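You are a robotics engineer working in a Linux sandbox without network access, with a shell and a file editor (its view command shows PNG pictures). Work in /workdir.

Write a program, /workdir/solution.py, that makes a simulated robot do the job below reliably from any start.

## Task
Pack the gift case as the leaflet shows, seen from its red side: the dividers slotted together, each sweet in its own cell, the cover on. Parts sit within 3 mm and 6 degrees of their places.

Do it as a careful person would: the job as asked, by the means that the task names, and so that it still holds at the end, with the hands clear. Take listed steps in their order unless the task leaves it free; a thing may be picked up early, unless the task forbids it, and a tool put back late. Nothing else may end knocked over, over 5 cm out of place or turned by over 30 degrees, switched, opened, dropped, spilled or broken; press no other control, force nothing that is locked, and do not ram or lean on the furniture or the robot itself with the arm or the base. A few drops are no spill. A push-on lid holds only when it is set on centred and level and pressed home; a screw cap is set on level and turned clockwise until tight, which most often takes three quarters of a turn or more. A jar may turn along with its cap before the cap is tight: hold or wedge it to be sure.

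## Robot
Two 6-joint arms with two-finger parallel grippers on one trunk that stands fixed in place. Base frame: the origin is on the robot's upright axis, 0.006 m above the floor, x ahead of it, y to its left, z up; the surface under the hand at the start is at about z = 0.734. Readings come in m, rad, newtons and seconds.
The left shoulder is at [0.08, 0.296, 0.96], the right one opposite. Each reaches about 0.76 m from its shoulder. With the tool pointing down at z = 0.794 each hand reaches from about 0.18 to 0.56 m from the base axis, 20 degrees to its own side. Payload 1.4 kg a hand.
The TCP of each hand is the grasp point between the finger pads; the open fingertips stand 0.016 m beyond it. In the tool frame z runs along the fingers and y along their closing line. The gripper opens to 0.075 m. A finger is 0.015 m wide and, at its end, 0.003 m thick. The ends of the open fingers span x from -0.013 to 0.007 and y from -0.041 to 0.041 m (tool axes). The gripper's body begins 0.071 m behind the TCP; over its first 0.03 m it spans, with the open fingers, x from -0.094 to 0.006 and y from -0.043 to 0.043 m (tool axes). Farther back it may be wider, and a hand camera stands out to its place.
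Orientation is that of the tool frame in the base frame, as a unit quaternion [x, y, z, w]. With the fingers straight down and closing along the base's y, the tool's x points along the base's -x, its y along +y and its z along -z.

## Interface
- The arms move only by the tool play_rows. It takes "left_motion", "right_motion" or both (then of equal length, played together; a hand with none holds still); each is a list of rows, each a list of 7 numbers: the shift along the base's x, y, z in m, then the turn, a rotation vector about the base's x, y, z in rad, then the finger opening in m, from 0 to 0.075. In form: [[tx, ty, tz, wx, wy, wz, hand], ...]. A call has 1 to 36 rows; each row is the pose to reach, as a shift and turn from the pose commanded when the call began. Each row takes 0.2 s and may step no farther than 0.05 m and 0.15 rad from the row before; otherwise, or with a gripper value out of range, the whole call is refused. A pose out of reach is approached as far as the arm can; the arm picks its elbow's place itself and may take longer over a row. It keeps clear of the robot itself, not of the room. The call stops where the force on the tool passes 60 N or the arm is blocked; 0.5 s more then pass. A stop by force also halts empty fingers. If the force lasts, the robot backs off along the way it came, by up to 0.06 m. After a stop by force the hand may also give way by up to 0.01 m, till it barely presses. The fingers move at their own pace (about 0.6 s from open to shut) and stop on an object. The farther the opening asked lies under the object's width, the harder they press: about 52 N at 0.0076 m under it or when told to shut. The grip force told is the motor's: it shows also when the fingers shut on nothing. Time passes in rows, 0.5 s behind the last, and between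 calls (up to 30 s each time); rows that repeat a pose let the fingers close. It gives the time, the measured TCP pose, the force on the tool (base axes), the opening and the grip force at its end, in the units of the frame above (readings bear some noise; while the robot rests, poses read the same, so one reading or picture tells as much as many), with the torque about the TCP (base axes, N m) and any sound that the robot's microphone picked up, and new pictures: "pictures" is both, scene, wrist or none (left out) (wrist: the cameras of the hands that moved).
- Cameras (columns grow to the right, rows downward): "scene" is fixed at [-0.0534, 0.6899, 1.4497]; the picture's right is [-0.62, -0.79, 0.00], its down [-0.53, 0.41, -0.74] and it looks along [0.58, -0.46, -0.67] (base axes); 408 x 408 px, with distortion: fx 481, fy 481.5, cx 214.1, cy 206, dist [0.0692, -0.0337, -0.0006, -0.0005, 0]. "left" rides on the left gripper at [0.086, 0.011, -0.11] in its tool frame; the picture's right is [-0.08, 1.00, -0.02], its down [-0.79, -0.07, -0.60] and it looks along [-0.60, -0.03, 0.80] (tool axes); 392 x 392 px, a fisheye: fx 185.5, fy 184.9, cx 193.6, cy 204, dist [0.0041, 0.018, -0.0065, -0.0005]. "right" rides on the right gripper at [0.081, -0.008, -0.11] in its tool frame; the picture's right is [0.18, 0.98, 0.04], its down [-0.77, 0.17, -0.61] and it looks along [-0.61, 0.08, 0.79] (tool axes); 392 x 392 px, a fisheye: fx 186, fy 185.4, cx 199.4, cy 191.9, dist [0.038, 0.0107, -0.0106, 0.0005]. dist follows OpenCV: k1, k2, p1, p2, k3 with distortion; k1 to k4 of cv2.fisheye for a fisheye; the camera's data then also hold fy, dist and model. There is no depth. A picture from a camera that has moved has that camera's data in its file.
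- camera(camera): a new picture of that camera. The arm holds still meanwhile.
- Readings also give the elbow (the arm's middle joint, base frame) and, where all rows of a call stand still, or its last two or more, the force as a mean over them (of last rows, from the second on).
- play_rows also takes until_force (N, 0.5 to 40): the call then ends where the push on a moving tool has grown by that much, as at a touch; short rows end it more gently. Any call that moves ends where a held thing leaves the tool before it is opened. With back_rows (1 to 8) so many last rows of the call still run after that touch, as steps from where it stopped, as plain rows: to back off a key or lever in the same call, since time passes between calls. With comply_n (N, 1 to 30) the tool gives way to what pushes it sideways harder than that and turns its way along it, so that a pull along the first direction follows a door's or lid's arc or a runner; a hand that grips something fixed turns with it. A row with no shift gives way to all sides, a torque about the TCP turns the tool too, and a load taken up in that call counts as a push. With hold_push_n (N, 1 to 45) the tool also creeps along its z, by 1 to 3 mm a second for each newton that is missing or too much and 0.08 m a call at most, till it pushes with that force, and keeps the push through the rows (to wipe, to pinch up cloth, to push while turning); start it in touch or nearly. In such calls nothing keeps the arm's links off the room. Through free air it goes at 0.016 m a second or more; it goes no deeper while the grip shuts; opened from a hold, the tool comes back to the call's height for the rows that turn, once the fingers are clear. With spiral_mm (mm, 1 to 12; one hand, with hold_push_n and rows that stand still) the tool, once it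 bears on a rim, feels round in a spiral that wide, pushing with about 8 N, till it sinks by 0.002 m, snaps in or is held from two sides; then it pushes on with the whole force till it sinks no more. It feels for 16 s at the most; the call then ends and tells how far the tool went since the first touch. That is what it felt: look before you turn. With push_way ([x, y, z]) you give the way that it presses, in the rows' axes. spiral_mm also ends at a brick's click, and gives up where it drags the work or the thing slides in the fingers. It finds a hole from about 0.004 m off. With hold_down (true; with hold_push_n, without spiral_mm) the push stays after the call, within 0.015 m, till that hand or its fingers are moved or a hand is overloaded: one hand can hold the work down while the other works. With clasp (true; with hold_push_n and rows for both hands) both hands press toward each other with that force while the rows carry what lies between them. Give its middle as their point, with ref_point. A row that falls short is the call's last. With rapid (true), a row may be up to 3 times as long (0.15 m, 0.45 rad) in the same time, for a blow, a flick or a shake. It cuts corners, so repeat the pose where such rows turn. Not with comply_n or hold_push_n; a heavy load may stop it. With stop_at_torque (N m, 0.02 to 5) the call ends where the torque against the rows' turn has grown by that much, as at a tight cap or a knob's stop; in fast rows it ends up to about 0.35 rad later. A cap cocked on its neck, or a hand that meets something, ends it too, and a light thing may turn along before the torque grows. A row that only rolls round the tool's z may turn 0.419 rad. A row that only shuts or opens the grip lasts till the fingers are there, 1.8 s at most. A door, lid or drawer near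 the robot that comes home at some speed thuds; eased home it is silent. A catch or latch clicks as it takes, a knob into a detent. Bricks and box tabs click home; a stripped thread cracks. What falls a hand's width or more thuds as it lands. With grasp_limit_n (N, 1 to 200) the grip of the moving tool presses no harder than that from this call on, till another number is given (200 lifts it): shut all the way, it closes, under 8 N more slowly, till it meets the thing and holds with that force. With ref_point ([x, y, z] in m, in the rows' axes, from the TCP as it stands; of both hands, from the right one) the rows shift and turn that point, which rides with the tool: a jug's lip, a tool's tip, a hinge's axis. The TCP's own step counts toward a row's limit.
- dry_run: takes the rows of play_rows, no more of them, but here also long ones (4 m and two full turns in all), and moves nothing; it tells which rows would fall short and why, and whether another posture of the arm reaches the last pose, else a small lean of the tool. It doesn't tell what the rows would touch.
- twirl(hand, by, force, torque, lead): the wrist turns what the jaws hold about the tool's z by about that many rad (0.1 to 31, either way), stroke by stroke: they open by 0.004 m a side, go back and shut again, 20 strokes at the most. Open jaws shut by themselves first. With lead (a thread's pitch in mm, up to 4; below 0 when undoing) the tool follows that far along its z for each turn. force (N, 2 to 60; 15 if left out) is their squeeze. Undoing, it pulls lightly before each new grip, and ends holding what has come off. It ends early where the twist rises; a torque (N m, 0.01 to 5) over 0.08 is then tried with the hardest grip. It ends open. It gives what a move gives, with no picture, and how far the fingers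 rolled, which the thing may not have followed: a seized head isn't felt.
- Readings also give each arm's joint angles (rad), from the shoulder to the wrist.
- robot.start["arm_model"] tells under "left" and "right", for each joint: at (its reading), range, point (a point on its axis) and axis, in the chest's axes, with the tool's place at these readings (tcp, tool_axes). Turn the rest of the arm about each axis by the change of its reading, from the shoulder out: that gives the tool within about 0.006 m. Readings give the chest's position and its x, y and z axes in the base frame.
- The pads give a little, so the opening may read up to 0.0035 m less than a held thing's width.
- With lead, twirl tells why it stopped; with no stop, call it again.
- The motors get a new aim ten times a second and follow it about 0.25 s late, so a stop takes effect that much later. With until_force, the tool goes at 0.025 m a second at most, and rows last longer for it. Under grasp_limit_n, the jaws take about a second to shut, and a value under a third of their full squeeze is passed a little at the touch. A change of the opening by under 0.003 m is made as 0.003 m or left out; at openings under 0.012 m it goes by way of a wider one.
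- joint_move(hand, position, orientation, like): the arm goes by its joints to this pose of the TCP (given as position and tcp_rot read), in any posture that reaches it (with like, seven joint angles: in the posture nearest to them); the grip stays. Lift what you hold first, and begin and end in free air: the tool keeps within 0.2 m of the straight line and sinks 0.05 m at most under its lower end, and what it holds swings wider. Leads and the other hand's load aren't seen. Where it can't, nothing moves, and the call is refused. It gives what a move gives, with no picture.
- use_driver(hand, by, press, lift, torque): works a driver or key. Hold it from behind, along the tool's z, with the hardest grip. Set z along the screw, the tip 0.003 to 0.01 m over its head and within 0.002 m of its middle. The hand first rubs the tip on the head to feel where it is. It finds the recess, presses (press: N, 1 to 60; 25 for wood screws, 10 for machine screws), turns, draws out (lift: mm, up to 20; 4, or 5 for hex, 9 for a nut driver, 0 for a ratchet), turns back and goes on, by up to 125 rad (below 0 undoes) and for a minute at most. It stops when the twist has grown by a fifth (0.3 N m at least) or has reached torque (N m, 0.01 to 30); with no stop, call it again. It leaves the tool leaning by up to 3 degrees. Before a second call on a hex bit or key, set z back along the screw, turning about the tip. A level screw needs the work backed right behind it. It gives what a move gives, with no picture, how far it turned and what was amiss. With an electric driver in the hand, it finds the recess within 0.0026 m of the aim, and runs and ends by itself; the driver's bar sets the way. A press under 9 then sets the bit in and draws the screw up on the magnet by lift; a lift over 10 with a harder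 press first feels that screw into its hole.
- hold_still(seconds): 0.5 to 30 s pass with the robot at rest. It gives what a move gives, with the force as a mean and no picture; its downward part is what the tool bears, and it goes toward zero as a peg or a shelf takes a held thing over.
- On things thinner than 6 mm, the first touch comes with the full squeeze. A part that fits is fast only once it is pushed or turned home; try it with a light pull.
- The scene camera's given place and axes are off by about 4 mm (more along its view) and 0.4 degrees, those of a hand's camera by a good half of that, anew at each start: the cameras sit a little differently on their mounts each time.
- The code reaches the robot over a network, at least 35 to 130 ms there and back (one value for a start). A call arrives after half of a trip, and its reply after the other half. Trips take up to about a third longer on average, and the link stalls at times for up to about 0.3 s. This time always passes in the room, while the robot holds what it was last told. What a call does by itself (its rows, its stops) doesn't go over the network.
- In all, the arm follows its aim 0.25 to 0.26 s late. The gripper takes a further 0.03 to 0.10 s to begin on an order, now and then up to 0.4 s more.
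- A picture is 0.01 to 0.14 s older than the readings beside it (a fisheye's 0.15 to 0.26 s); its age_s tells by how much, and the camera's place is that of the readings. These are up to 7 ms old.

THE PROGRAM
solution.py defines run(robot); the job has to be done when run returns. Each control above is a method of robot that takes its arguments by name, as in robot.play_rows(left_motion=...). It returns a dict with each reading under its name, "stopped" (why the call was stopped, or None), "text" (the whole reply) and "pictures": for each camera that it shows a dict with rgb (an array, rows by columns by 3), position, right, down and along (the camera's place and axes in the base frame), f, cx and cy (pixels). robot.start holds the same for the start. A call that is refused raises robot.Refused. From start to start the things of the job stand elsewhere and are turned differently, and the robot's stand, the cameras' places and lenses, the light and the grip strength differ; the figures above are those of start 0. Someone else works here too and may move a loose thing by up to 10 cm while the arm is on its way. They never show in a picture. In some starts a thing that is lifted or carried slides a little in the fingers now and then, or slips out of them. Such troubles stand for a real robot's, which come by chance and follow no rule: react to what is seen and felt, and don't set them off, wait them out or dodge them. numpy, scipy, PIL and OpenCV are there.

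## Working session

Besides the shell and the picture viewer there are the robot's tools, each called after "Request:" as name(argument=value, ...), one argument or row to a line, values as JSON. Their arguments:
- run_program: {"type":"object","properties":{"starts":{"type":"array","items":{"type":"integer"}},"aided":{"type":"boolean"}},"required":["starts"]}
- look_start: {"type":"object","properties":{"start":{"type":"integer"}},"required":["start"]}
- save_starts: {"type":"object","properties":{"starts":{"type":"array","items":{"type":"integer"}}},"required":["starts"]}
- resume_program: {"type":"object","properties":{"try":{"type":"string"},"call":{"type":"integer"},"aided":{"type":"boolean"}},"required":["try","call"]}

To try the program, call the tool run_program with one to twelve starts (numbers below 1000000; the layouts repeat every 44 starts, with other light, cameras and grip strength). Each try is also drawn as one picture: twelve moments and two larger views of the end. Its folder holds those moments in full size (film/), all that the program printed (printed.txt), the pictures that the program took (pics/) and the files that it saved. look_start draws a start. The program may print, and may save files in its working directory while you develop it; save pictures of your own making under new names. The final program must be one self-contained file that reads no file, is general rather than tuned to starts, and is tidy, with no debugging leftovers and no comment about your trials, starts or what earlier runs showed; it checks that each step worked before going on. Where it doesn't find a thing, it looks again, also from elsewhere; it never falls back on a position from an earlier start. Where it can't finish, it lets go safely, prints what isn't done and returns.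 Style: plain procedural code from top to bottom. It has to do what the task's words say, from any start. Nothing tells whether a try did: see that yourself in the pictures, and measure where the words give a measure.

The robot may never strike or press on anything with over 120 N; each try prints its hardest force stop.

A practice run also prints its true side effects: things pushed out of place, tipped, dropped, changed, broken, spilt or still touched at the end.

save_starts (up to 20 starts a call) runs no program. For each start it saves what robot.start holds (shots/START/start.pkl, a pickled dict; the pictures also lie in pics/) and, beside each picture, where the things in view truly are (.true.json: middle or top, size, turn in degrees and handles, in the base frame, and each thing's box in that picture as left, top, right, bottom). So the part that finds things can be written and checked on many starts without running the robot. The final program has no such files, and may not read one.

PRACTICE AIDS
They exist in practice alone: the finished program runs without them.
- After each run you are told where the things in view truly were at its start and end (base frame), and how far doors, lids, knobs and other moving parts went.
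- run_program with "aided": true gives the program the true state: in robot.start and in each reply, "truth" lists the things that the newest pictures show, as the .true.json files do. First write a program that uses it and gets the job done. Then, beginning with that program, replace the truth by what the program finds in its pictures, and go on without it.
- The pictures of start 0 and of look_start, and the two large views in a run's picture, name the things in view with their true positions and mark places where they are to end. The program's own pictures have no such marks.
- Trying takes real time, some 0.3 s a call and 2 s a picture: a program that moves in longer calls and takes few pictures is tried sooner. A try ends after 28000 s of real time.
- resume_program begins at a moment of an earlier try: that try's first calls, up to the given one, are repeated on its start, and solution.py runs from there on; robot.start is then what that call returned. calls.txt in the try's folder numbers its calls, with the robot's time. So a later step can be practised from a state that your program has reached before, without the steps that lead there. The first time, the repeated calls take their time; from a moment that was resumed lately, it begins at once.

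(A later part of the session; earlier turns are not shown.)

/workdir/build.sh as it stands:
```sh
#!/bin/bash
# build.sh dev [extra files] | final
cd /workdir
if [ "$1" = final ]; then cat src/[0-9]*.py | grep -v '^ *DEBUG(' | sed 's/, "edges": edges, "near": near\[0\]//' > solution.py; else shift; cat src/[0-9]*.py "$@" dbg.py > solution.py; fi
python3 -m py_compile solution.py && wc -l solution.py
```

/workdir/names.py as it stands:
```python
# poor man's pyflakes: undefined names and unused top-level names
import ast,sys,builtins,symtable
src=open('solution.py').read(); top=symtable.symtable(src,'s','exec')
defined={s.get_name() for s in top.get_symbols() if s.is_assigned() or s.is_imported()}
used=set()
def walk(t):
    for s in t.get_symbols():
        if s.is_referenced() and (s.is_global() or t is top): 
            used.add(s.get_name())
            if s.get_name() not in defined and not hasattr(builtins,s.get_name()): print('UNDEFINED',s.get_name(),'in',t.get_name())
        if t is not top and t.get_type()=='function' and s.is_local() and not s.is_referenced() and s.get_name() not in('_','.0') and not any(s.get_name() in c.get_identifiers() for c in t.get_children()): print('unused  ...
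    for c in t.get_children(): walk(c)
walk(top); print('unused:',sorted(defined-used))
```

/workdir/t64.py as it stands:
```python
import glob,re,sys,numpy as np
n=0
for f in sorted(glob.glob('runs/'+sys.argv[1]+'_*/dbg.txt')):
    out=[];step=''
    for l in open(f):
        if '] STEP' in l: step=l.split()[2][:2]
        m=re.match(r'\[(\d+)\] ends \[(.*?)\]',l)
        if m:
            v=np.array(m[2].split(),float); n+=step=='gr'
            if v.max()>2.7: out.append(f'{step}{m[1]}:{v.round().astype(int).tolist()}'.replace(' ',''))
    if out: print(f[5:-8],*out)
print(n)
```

Request:
run_program(
  starts=[327,239,41,137,139,77],
  aided=true,
)

```text
start 327: the program ran to its end; ended at 1867 s after 832 calls; force stops 0; side effects: none; picture: runs/067_start327/film.png
truly, at the start (base frame, m): green divider middle [0.343, -0.287, 0.766], turned -119.0 degrees; gold divider middle [0.398, -0.318, 0.766], turned -119.0 degrees; green divider middle [0.371, -0.302, 0.766], turned -119.0 degrees; gold divider middle [0.426, -0.333, 0.766], turned -119.0 degrees; beehive sweet middle [0.542, 0.154, 0.769], turned -74.0 degrees; punch cake middle [0.57, 0.261, 0.767], turned 129.0 degrees; jam biscuit middle [0.419, 0.327, 0.765], turned 53.0 degrees; rum ball middle [0.554, 0.307, 0.768], turned 139.0 degrees; marzipan dome middle [0.475, 0.25, 0.768], turned 39.0 degrees; punch cake middle [0.412, 0.259, 0.767], turned 23.0 degrees; jam biscuit middle [0.443, 0.162, 0.765], turned 113.0 degrees; rum ball middle [0.491, 0.338, 0.768], turned -111.0 degrees; beehive sweet middle [0.492, 0.151, 0.769], turned 38.0 degrees; clear cover middle [0.637, -0.335, 0.774], turned -118.0 degrees; gift case middle [0.516, -0.046, 0.763], turned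 -86.0 degrees; divider rack middle [0.385, -0.31, 0.755], turned -119.0 degrees
truly, at the end (base frame, m): green divider middle [0.545, -0.045, 0.765], turned 95.0 degrees; gold divider middle [0.398, -0.318, 0.766], turned -119.0 degrees; green divider middle [0.485, -0.049, 0.765], turned -85.0 degrees; gold divider middle [0.426, -0.333, 0.766], turned -119.0 degrees; beehive sweet middle [0.542, 0.154, 0.769], turned -74.0 degrees; punch cake middle [0.57, 0.261, 0.767], turned 129.0 degrees; jam biscuit middle [0.419, 0.327, 0.765], turned 53.0 degrees; rum ball middle [0.554, 0.307, 0.768], turned 139.0 degrees; marzipan dome middle [0.475, 0.25, 0.768], turned 39.0 degrees; punch cake middle [0.412, 0.259, 0.767], turned 23.0 degrees; jam biscuit middle [0.443, 0.162, 0.765], turned 113.0 degrees; rum ball middle [0.491, 0.338, 0.768], turned -111.0 degrees; beehive sweet middle [0.492, 0.151, 0.769], turned 38.0 degrees; clear cover middle [0.637, -0.335, 0.774], turned -118.0 degrees; divider rack middle [0.384, -0.31, 0.755], turned -119.0 degrees; sweets tray middle [0.494, 0.244, 0.753], turned -91.0 degrees

start 239: the program ran to its end; ended at 1816 s after 801 calls; force stops 0; side effects: none; picture: runs/067_start239/film.png
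truly, at the start (base frame, m): green divider middle [0.343, -0.287, 0.766], turned -119.0 degrees; gold divider middle [0.398, -0.318, 0.766], turned -119.0 degrees; green divider middle [0.371, -0.302, 0.766], turned -119.0 degrees; gold divider middle [0.426, -0.333, 0.766], turned -119.0 degrees; beehive sweet middle [0.542, 0.154, 0.769], turned -74.0 degrees; punch cake middle [0.57, 0.261, 0.767], turned 129.0 degrees; jam biscuit middle [0.419, 0.327, 0.765], turned 53.0 degrees; rum ball middle [0.554, 0.307, 0.768], turned 139.0 degrees; marzipan dome middle [0.475, 0.25, 0.768], turned 39.0 degrees; punch cake middle [0.412, 0.259, 0.767], turned 23.0 degrees; jam biscuit middle [0.443, 0.162, 0.765], turned 113.0 degrees; rum ball middle [0.491, 0.338, 0.768], turned -111.0 degrees; beehive sweet middle [0.492, 0.151, 0.769], turned 38.0 degrees; clear cover middle [0.637, -0.335, 0.774], turned -118.0 degrees; divider rack middle [0.385, -0.31, 0.755], turned -119.0 degrees; gift case middle [0.516, -0.046, 0.763], turned -86.0 degrees
truly, at the end (base frame, m): green divider middle [0.545, -0.043, 0.765], turned 94.0 degrees; gold divider middle [0.398, -0.318, 0.766], turned -119.0 degrees; green divider middle [0.486, -0.048, 0.765], turned -86.0 degrees; gold divider middle [0.426, -0.333, 0.766], turned -119.0 degrees; beehive sweet middle [0.542, 0.154, 0.769], turned -74.0 degrees; punch cake middle [0.57, 0.261, 0.767], turned 129.0 degrees; jam biscuit middle [0.419, 0.327, 0.765], turned 53.0 degrees; rum ball middle [0.554, 0.307, 0.768], turned 139.0 degrees; marzipan dome middle [0.475, 0.25, 0.768], turned 39.0 degrees; punch cake middle [0.412, 0.259, 0.767], turned 23.0 degrees; jam biscuit middle [0.443, 0.162, 0.765], turned 113.0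 degrees; rum ball middle [0.491, 0.338, 0.768], turned -111.0 degrees; beehive sweet middle [0.492, 0.151, 0.769], turned 38.0 degrees; clear cover middle [0.637, -0.335, 0.774], turned -118.0 degrees; divider rack middle [0.384, -0.31, 0.755], turned -119.0 degrees; sweets tray middle [0.494, 0.244, 0.753], turned -91.0 degrees

start 41: the program ran to its end; ended at 1643 s after 764 calls; force stops 0; side effects: none; picture: runs/067_start41/film.png
truly, at the start (base frame, m): green divider middle [0.447, -0.228, 0.749], turned -94.0 degrees; gold divider middle [0.504, -0.231, 0.749], turned -94.0 degrees; green divider middle [0.476, -0.23, 0.749], turned -94.0 degrees; gold divider middle [0.533, -0.233, 0.749], turned -94.0 degrees; beehive sweet middle [0.433, 0.346, 0.752], turned 58.0 degrees; punch cake middle [0.448, 0.228, 0.75], turned 116.0 degrees; jam biscuit middle [0.391, 0.377, 0.748], turned 164.0 degrees; rum ball middle [0.468, 0.271, 0.751], turned -155.0 degrees; marzipan dome middle [0.385, 0.241, 0.751], turned 122.0 degrees; punch cake middle [0.364, 0.324, 0.75], turned 155.0 degrees; jam biscuit middle [0.327, 0.235, 0.748], turned 107.0 degrees; rum ball middle [0.484, 0.315, 0.751], turned 36.0 degrees; beehive sweet middle [0.413, 0.298, 0.752], turned -91.0 degrees; clear cover middle [0.672, -0.284, 0.756], turned -82.0 degrees; sweets tray middle [0.42, 0.291, 0.737], turned -108.0 degrees; divider rack middle [0.49, -0.23, 0.739], turned -94.0 degrees
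truly, at the end (base frame, m): green divider middle [0.535, 0.021, 0.748], turned 93.0 degrees; gold divider middle [0.504, -0.231, 0.749], turned -93.0 degrees; green divider middle [0.483, 0.019, 0.748], turned -87.0 degrees; gold divider middle [0.533, -0.233, 0.749], turned -93.0 degrees; beehive sweet middle [0.433, 0.346, 0.752], turned 58.0 degrees; rum ball middle [0.468, 0.271, 0.751], turned -155.0 degrees; marzipan dome middle [0.385, 0.241, 0.751], turned 122.0 degrees; punch cake middle [0.364, 0.324, 0.75], turned 155.0 degrees; jam biscuit middle [0.327, 0.235, 0.748], turned 107.0 degrees; rum ball middle [0.484, 0.315, 0.751], turned 36.0 degrees; clear cover middle [0.672, -0.284, 0.756], turned -82.0 degrees; sweets tray middle [0.42, 0.291, 0.737], turned -108.0 degrees; divider rack middle [0.49, -0.23, 0.739], turned -93.0 degrees

start 137: the program ran to its end; ended at 2023 s after 942 calls; force stops 0; side effects: none; picture: runs/067_start137/film.png
truly, at the start (base frame, m): green divider middle [0.351, -0.169, 0.754], turned -113.0 degrees; gold divider middle [0.41, -0.194, 0.754], turned -113.0 degrees; green divider middle [0.381, -0.182, 0.754], turned -113.0 degrees; gold divider middle [0.44, -0.207, 0.754], turned -113.0 degrees; beehive sweet middle [0.411, 0.386, 0.757], turned 44.0 degrees; punch cake middle [0.486, 0.425, 0.755], turned 127.0 degrees; jam biscuit middle [0.605, 0.299, 0.753], turned -156.0 degrees; rum ball middle [0.6, 0.366, 0.756], turned 120.0 degrees; marzipan dome middle [0.538, 0.275, 0.756], turned -136.0 degrees; punch cake middle [0.44, 0.338, 0.755], turned 105.0 degrees; jam biscuit middle [0.488, 0.265, 0.753], turned 69.0 degrees; rum ball middle [0.576, 0.422, 0.756],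 turned -93.0 degrees; beehive sweet middle [0.543, 0.35, 0.757], turned 80.0 degrees; clear cover middle [0.634, -0.242, 0.762], turned -88.0 degrees; divider rack middle [0.396, -0.188, 0.744], turned -113.0 degrees; gift case middle [0.535, 0.072, 0.752], turned -86.0 degrees
truly, at the end (base frame, m): green divider middle [0.565, 0.075, 0.753], turned -86.0 degrees; gold divider middle [0.41, -0.194, 0.754], turned -113.0 degrees; green divider middle [0.505, 0.07, 0.753], turned -86.0 degrees; gold divider middle [0.44, -0.207, 0.754], turned -113.0 degrees; beehive sweet middle [0.411, 0.386, 0.757], turned 44.0 degrees; punch cake middle [0.486, 0.425, 0.755], turned 127.0 degrees; jam biscuit middle [0.605, 0.299, 0.753], turned -156.0 degrees; rum ball middle [0.6, 0.366, 0.756], turned 120.0 degrees; marzipan dome middle [0.538, 0.275, 0.756], turned -136.0 degrees; punch cake middle [0.44, 0.338, 0.755], turned 105.0 degrees; jam biscuit middle [0.488, 0.265, 0.753], turned 69.0 degrees; rum ball middle [0.576, 0.422, 0.756], turned -93.0 degrees; beehive sweet middle [0.543, 0.35, 0.757], turned 80.0 degrees; clear cover middle [0.634, -0.242, 0.762], turned -88.0 degrees; sweets tray middle [0.524, 0.349, 0.741], turned -69.0 degrees; divider rack middle [0.395, -0.188, 0.744], turned -113.0 degrees

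start 139: the program ran to its end; ended at 1378 s after 572 calls; force stops 0; side effects: none; picture: runs/067_start139/film.png
truly, at the start (base frame, m): green divider middle [0.435, -0.165, 0.751], turned -73.0 degrees; gold divider middle [0.496, -0.147, 0.751], turned -73.0 degrees; green divider middle [0.466, -0.156, 0.751], turned -73.0 degrees; gold divider middle [0.527, -0.138, 0.751], turned -73.0 degrees; beehive sweet middle [0.589, 0.484, 0.754], turned 118.0 degrees; punch cake middle [0.565, 0.294, 0.753], turned 136.0 degrees; jam biscuit middle [0.485, 0.36, 0.75], turned -79.0 degrees; rum ball middle [0.608, 0.339, 0.754], turned -33.0 degrees; marzipan dome middle [0.52, 0.496, 0.753], turned -108.0 degrees; punch cake middle [0.47, 0.452, 0.753], turned 14.0 degrees; jam biscuit middle [0.44, 0.408, 0.75], turned 146.0 degrees; rum ball middle [0.637, 0.391, 0.754], turned -64.0 degrees; beehive sweet middle [0.542, 0.386, 0.754], turned 44.0 degrees; clear cover middle [0.75, -0.217, 0.759], turned -78.0 degrees; sweets tray middle [0.542, 0.402, 0.738], turned -129.0 degrees; divider rack middle [0.481, -0.152, 0.741], turned -73.0 degrees
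truly, at the end (base frame, m): green divider middle [0.644, 0.059, 0.76], turned 160.0 degrees; gold divider middle [0.496, -0.147, 0.751], turned -74.0 degrees; green divider middle [0.551, 0.112, 0.755], turned -87.0 degrees; gold divider middle [0.527, -0.138, 0.751], turned -74.0 degrees; beehive sweet middle [0.589, 0.484, 0.754], turned 118.0 degrees; punch cake middle [0.565, 0.294, 0.753], turned 136.0 degrees; jam biscuit middle [0.485, 0.36, 0.75], turned -79.0 degrees; rum ball middle [0.608, 0.339, 0.754], turned -33.0 degrees; marzipan dome middle [0.52, 0.496, 0.753], turned -108.0 degrees; punch cake middle [0.47, 0.452, 0.753], turned 14.0 degrees; rum ball middle [0.637, 0.391, 0.754], turned -64.0 degrees; beehive sweet middle [0.542, 0.386, 0.754], turned 44.0 degrees; clear cover middle [0.75, -0.217, 0.759], turned -78.0 degrees; sweets tray middle [0.542, 0.402, 0.738], turned -129.0 degrees
not straight 6

start 77: the program ran to its end; ended at 1907 s after 913 calls; force stops 0; side effects: none; picture: runs/067_start77/film.png
truly, at the start (base frame, m): green divider middle [0.426, -0.168, 0.749], turned -66.0 degrees; gold divider middle [0.483, -0.143, 0.749], turned -66.0 degrees; green divider middle [0.454, -0.155, 0.749], turned -66.0 degrees; gold divider middle [0.511, -0.13, 0.749], turned -66.0 degrees; beehive sweet middle [0.456, 0.45, 0.752], turned -176.0 degrees; punch cake middle [0.584, 0.311, 0.75], turned 46.0 degrees; jam biscuit middle [0.586, 0.39, 0.748], turned 175.0 degrees; rum ball middle [0.513, 0.46, 0.751], turned -159.0 degrees; marzipan dome middle [0.536, 0.327, 0.751], turned -177.0 degrees; punch cake middle [0.447, 0.397, 0.75], turned -107.0 degrees; jam biscuit middle [0.563, 0.467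, 0.748], turned -51.0 degrees; rum ball middle [0.481, 0.307, 0.751], turned 136.0 degrees; beehive sweet middle [0.538, 0.38, 0.752], turned 115.0 degrees; clear cover middle [0.71, -0.175, 0.757], turned -178.0 degrees; divider rack middle [0.468, -0.149, 0.739], turned -66.0 degrees; gift case middle [0.545, 0.11, 0.747], turned -87.0 degrees
truly, at the end (base frame, m): green divider middle [0.573, 0.112, 0.748], turned -87.0 degrees; gold divider middle [0.483, -0.143, 0.749], turned -66.0 degrees; green divider middle [0.515, 0.108, 0.748], turned -87.0 degrees; gold divider middle [0.511, -0.13, 0.749], turned -66.0 degrees; beehive sweet middle [0.456, 0.45, 0.752], turned -176.0 degrees; punch cake middle [0.584, 0.311, 0.75], turned 46.0 degrees; jam biscuit middle [0.586, 0.39, 0.748], turned 175.0 degrees; rum ball middle [0.513, 0.46, 0.751], turned -159.0 degrees; marzipan dome middle [0.536, 0.327, 0.751], turned -177.0 degrees; punch cake middle [0.447, 0.397, 0.75], turned -107.0 degrees; jam biscuit middle [0.563, 0.467, 0.748], turned -51.0 degrees; rum ball middle [0.481, 0.307, 0.751], turned 136.0 degrees; beehive sweet middle [0.538, 0.38, 0.752], turned 115.0 degrees; clear cover middle [0.71, -0.175, 0.757], turned -178.0 degrees; sweets tray middle [0.521, 0.392, 0.736], turned -83.0 degrees
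```

```bash
cd /workdir; python3 t64.py 067 | cut -c1-420; python3 t65.py 067 | cut -c1-210 | head -36
```

```text
067_start137 gr134:[7,2,0,0,0,1] gr151:[12,2,12,0,0,0] gr228:[20,29,1,0,0,0] gr322:[0,1,0,12,3,10] gr402:[1,0,0,8,3,0] gr415:[0,0,1,8,3,2] gr487:[0,0,0,7,2,0] gr500:[0,0,0,10,2,4] gr600:[4,18,1,0,0,1] gr641:[0,0,0,7,2,1] gr689:[9,1,4,0,0,0] gr839:[1,0,0,6,1,0] gr884:[9,2,4,0,0,0] gr928:[1,0,1,6,1,0]
067_start139 gr128:[24,18,16,0,1,0] gr173:[0,0,0,7,2,1] gr221:[24,19,15,1,1,0] gr238:[23,19,17,0,0,0] gr514:[11,17,1,0,1,5] gr531:[21,29,10,0,1,4] gr545:[0,0,0,0,1,5] gr558:[0,0,0,2,1,4] gr571:[42,0,0,3,1,6]
067_start239 gr95:[0,1,0,13,14,2] gr197:[6,1,1,0,1,0] gr688:[6,1,1,0,1,0] gr760:[6,1,1,0,1,1]
067_start327 gr96:[0,0,0,12,8,3] gr229:[1,0,1,7,2,1] gr309:[0,1,1,9,3,2] gr390:[1,1,1,10,3,4] gr638:[0,1,0,10,5,2]
067_start41 gr186:[6,0,2,0,1,0] gr225:[1,1,1,9,1,4] gr667:[10,19,1,0,0,1]
067_start77 gr97:[0,1,0,9,3,3] gr148:[7,2,1,0,0,0] gr164:[10,3,4,0,1,0] gr211:[0,0,0,10,3,4] gr256:[7,2,1,0,1,0] gr270:[10,3,4,0,1,0] gr366:[0,1,0,9,3,2] gr471:[7,2,1,0,1,0] gr485:[10,3,4,0,1,0] gr530:[0,0,0,10,3,4] gr791:[7,2,1,0,0,0] gr804:[9,2,3,0,0,0] gr843:[0,0,0,10,3,4]
176
Counter({(-1, False): 65, (1, False): 44, (-1, True): 12, (1, True): 8})
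067_137 ('l', 1, -1, 0) [12, 3, 10] s-5,-1,-1 L3,-4,-3 L5,-2,0 T4,-1,0 | L0,0,0 L-1,0,0
067_137 ('l', -1, 1, 0) [8, 3, 0] s-4,1,0 L3,-2,-1 L4,-1,-1 T6,1,0 | L2,2,2 L2,1,2
067_137 ('l', -1, 1, 0) [7, 2, 0] s-5,0,0 L5,0,0 T7,0,-1 | L2,2,2 L2,2,2 L1,0,1
067_137 ('l', -1, 1, 0) [7, 2, 1] s-5,0,0 L4,0,0 T8,0,-1 | L2,1,1 L2,1,2
067_137 ('l', -1, 1, 0) [6, 1, 0] s-4,1,1 L5,-1,-1 T9,1,0 | L2,1,2
067_137 ('l', -1, 1, 0) [6, 1, 0] s-5,-1,-1 L5,-2,-1 T9,0,-1 | L3,1,2
067_139 ('l', -1, -1, 0) [7, 2, 1] s-4,0,-1 L3,0,-1 T7,1,0 | L1,2,3 L2,2,2
067_139 ('l', -1, -1, -9) [0, 1, 5] s-5,0,-1 L9,-1,-3 s-4,1,1 L6,3,2 L8,0,-2 s-7,1,1 L8,2,1 |
067_239 ('r', -1, -1, 0) [13, 14, 2] s-4,0,0 L4,-3,-3 L4,1,0 T4,3,2 T3,2,1 | L0,3,2 L0,2,1 L0,1,1
067_327 ('r', -1, -1, 0) [12, 8, 3] s-5,0,1 L4,-4,-4 L3,3,2 L4,1,1 T6,3,1 T5,2,1 | L0,2,1
067_327 ('r', -1, -1, 0) [7, 2, 1] s-5,1,1 L3,-2,-2 L3,0,0 T4,2,1 T4,2,1 | L1,3,2 L1,3,3 L0,1,1 L0,-1,-1
067_327 ('l', 1, -1, 0) [9, 3, 2] s-5,0,0 L5,0,1 T5,-5,-3 T4,0,0 | L0,1,1 L0,1,1
067_327 ('r', -1, -1, 0) [10, 3, 4] s-4,1,0 L4,-3,-3 L3,0,0 T4,6,4 T4,4,2 T4,0,-1 | L1,-2,-2 L0,-1,-2 L0,-1,-2
067_327 ('r', -1, -1, 0) [10, 5, 2] s-6,1,1 L4,1,0 T6,6,3 T4,3,1 T5,-2,-3 T3,-1,-2 | L-2,1,1 L-1,1,0
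067_41 ('r', -1, -1, 0) [9, 1, 4] s-5,0,0 L4,-2,-2 T5,3,1 T3,1,0 | L1,-2,-2
067_77 ('l', 1, -1, 0) [9, 3, 3] s-5,1,0 L3,-3,-2 L5,0,1 T5,1,2 | L3,1,2 L3,1,2 L3,1,2 L3,1,2 L3,2,2 L3,1,2
067_77 ('l', -1, 1, 0) [10, 3, 4] s-5,0,0 L4,-2,-1 T6,0,-1 | L2,0,0 L1,0,0
067_77 ('l', 1, -1, 0) [9, 3, 2] s-5,0,0 L3,-1,-1 T4,-5,-5 T3,3,2 T3,1,1 | L1,-1,0 L1,0,1
067_77 ('l', -1, 1, 0) [10, 3, 4] s-5,-2,-2 L4,-1,-1 T6,0,-1 | L1,-1,-1 L1,-1,-1
067_77 ('l', -1, 1, 0) [10, 3, 4] s-4,-1,-1 L3,-1,-1 T5,-1,-2 | L0,-1,-1 L0,-2,-1

067_77 ('l', -1, -1, 0) [0, 1, 0] s-4,-1,-1 L2,-2,-2 L3,1,1 T7,3,1 T6,1,0 | L1,0,0
067_77 ('l', -1, 1, 0) [0, 1, 0] s-5,-1,-1 L4,-3,-3 L5,-1,-1 T4,0,-2 | L-1,0,0 L0,0,0
067_77 ('l', -1, -1, 0) [0, 1, 0] s-4,1,0 L4,-2,-3 L4,0,-1 T7,2,0 | L1,2,2
067_77 ('l', 1, 1, 0) [0, 0, 1] s-5,0,0 L3,-2,-1 L4,0,1 T4,-1,-2 | L-1,0,0 L-1,0,0
067_77 ('l', 1, -1, 0) [0, 0, 0] s-5,0,0 L1,-3,-2 L4,3,3 L3,-1,-1 T4,-2,-1 | L-1,-1,-1 L-1,0,0
067_77 ('l', -1, -1, 0) [0, 1, 0] s-5,-1,-1 L3,-1,-1 T7,1,-1 | L1,2,1
067_77 ('l', -1, 1, 0) [0, 0, 1] s-5,0,0 L4,-2,-2 L4,-2,-2 L5,1,1 T5,4,3 T4,1,1 | L0,0,0
067_77 ('l', -1, -1, 0) [0, 0, 0] s-6,1,1 L3,0,-1 T7,3,1 | L0,1,1
067_77 ('l', -1, 1, 0) [1, 1, 1] s-4,1,0 L4,-3,-3 L5,0,0 T6,4,2 T4,1,0 | L-1,0,0
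067_77 ('l', 1, 1, 0) [0, 0, 0] s-5,-1,-1 L3,-3,-3 L4,1,2 T4,-1,-1 | L0,-2,-2
067_77 ('l', 1, -1, 0) [1, 1, 1] s-5,0,0 L3,-4,-3 L6,1,1 T4,0,0 | L-1,0,0 L0,1,1
067_77 ('l', -1, -1, 0) [0, 0, 0] s-5,-1,0 L2,-3,-3 L4,1,0 T8,3,1 T6,2,0 | L1,2,2
067_77 ('l', -1, -1, 0) [0, 1, 0] s-5,0,-1 L3,-1,-3 L4,0,-1 T7,0,-1 | L0,0,1
067_77 ('l', -1, 1, 0) [0, 1, 1] s-6,0,-1 L4,0,0 T5,1,0 | L-1,0,0
```

```bash
cd /workdir && grep -E "\] (ends|plan|result|try|inspect)" runs/067_start139/dbg.txt | cut -c1-170
```

```text
[30] plan left 10.55 [-66.2    0.    25.44   0.   145.01   0.  ] [180.   0. 180.   4.]
[34] plan left 10.7 [-66.17   0.    25.43   0.   145.01   0.  ] [180.   0. 180.   4.]
[47] try
[56] result True [('green', [27, 0, 26], 4)]
[62] ends [1.07 1.12 0.5 ] [('green', [28, 0, 15], 0)]
[64] inspect 0.8996 [-0.04  0.89  0.23 -1.01 -0.37 -0.11] [('green', [28, 0, 15], 0)]
[66] inspect 0.7957 [ 0.52  0.34 -0.63 -2.27  0.56 -0.31] [('green', [28, 0, 15], 0)]
[66] plan left 3.725 [-63.89   0.    26.87   0.   155.01   0.  ] [180.   0. 180.   0.]
[68] plan left 3.726 [-63.88   0.    26.87   0.   155.01   0.  ] [180.   0. 180.   0.]
[81] try
[88] result True [('green', [28, 1, 15], 0), ('green', [-27, 0, 31], 2)]
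[95] ends [0.37 0.47 0.18 0.14 0.97 0.34] [('green', [27, 0, 15], 0), ('green', [-28, 1, 15], 0)]
[97] inspect 0.8421 [ 0.24 -0.3  -2.93  0.18  0.74 -0.77] [('green', [27, 0, 15], 0), ('green', [-28, 1, 15], 0)]
[99] inspect 0.7722 [ 0.54 -0.64 -1.14 -1.83  0.28 -0.69] [('green', [27, 0, 15], 0), ('green', [-28, 1, 15], 0)]
[99] plan left 30.91 [ -51.61    0.     27.39   -0.   -160.01   -0.  ] [ 0. -9.  0. -9.]
[111] try
[120] result True [('green', [31, 2, 32], 9), ('green', [-28, 1, 15], 0)]
[128] ends [24.11 18.36 16.21  0.29  0.52  0.33] [('green', [30, 1, 30], 8), ('green', [-28, 1, 15], 0)]
[128] plan left 17.9 [  62.57    0.     27.39   -0.   -160.01   -0.  ] [ 0. -4.  0. -4.]
[145] ends [0.59 0.24 0.01 0.06 0.12 0.27] [('green', [27, 0, 15], 0), ('green', [-28, 0, 15], 0)]
[145] plan left 4.191 [ -51.67    0.     27.41   -0.   -160.01   -0.  ] [0. 0. 0. 0.]
[159] try
[166] result True [('green', [28, 0, 15], 0), ('green', [-20, 3, 26], 1)]
[173] ends [0.43 0.17 0.04 7.25 2.43 0.6 ] [('green', [28, 0, 15], 0), ('green', [-24, 1, 16], 1)]
[173] plan left 2.721 [ 55.8    0.    28.33   0.   175.01   0.  ] [0. 0. 0. 0.]
[186] ends [0.1  0.45 0.07 0.61 0.18 0.11] [('green', [28, -1, 15], 0), ('green', [-28, 0, 15], 0)]
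[186] plan left 30.72 [ -51.69    0.     27.42   -0.   -160.01   -0.  ] [ 0. -9.  0. -9.]
[199] try
[213] result True [('green', [29, 1, 32], 10), ('green', [-28, 0, 15], 0)]
[221] ends [24.46 19.35 15.    0.58  0.94  0.5 ] [('green', [29, 1, 30], 7), ('green', [-28, 0, 15], 0)]
[221] plan left 17.61 [  62.62    0.     27.41   -0.   -160.01   -0.  ] [ 0. -4.  0. -4.]
[238] ends [23.46 18.82 17.2   0.22  0.48  0.34] [('green', [30, 1, 30], 2), ('green', [-28, 0, 15], 0)]
[238] plan left 31.12 [ -51.68    0.     27.41   -0.   -160.01   -0.  ] [ 0. -9.  0. -9.]
[255] ends [0.54 0.15 0.23 0.29 0.5  0.44] [('green', [28, -1, 15], 0), ('green', [-28, 0, 15], 0)]
[255] plan left 4.195 [ -51.69    0.     27.42   -0.   -160.01   -0.  ] [0. 0. 0. 0.]
[268] try
[277] result True [('green', [28, -1, 15], 0), ('green', [-22, 2, 27], 1)]
[284] ends [0.39 0.17 0.24 0.16 0.77 0.1 ] [('green', [28, -1, 15], 0), ('green', [-28, 1, 15], 0)]
[284] plan left 17.82 [  62.67    0.     27.43   -0.   -160.01   -0.  ] [ 0. -4.  0. -4.]
[298] try
[304] result True [('green', [28, 0, 26], 4), ('green', [-27, 0, 15], 0)]
[310] ends [0.26 0.61 0.43 0.57 0.55 0.28] [('green', [29, 0, 15], 0), ('green', [-27, 0, 15], 0)]
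[310] plan left 2.728 [ 55.83   0.    28.34   0.   175.01   0.  ] [0. 0. 0. 0.]
[327] try
[337] result True [('green', [28, 0, 15], 0), ('green', [-25, -1, 28], 1)]
[344] ends [0.25 0.64 0.36 0.54 1.02 0.09] [('green', [29, 0, 15], 0), ('green', [-27, 1, 15], 0)]
[344] plan left 31.01 [ -51.73    0.     27.43   -0.   -160.01   -0.  ] [ 0. -9.  0. -9.]
[357] try
[374] result False [('green', [28, -3, 38], 9), ('green', [-28, 0, 20], 3)]
[376] try
[396] result False [('green', [28, -3, 37], 9), ('green', [-28, 0, 20], 3)]
[398] try
[416] result False [('green', [27, -2, 38], 9), ('green', [-28, 0, 20], 3)]
[418] try
[435] result False [('green', [27, -3, 36], 9), ('green', [-28, 0, 20], 3)]
[437] try
[457] result False [('green', [27, -2, 38], 9), ('green', [-28, 0, 20], 3)]
[459] try
[489] result False [('green', [28, -2, 32], 10), ('green', [-28, 0, 20], 3)]
[491] try
[509] result False [('green', [26, -2, 32], 9), ('green', [-28, 0, 20], 3)]
[514] ends [10.61 17.27  1.38  0.17  0.97  4.94] [('green', [17, -4, 23], 90), ('green', [-28, 0, 20], 3)]
[514] plan left 18.21 [  62.67    0.     27.43   -0.   -160.01   -0.  ] [ 0. -4.  0. -4.]
[531] ends [20.52 29.22  9.91  0.22  0.95  3.91] [('green', [6, -3, 23], 90), ('green', [-28, 0, 20], 3)]
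[531] plan left 31.11 [ -51.73    0.     27.43   -0.   -160.01   -0.  ] [ 0. -9.  0. -9.]
[545] ends [0.   0.   0.   0.07 1.17 5.48] [('green', [-28, 0, 20], 3)]
[545] plan left 4.192 [ -51.74    0.     27.44   -0.   -160.01   -0.  ] [0. 0. 0. 0.]
[558] ends [0.   0.   0.   2.15 1.21 4.4 ] [('green', [55, -55, 24], 87), ('green', [-28, 0, 20], 3)]
[558] plan left 2.725 [ 55.81   0.    28.34   0.   175.01   0.  ] [0. 0. 0. 0.]
[571] ends [41.76  0.    0.    3.05  0.84  5.63] [('green', [56, -56, 24], 87), ('green', [-28, -1, 20], 3)]
```

```bash
cd /workdir && ./build.sh final; python3 names.py | grep -v "unused local"; grep -nE "DEBUG|SIX|REL\(|NEAR\(|COVER\(\)" solution.py; rm -rf bak/src_068; cp -r src bak/src_068; cp solution.py bak/solution_068.py; diff bak/solution_065.py solution.py
```

```text
1927 solution.py
unused: ['run']
1339c1339
<     """How far (mm) a green divider stands beside its seat, so far along it; 0 if it doesn't show there."""
---
>     """How far (mm) the nearer green divider stands beside a seat, so far along it; 0 if none shows there."""
1343a1344
>     green *= abs(offsets - offsets[np.argmax(green - abs(offsets) / 120)]) < 8
```

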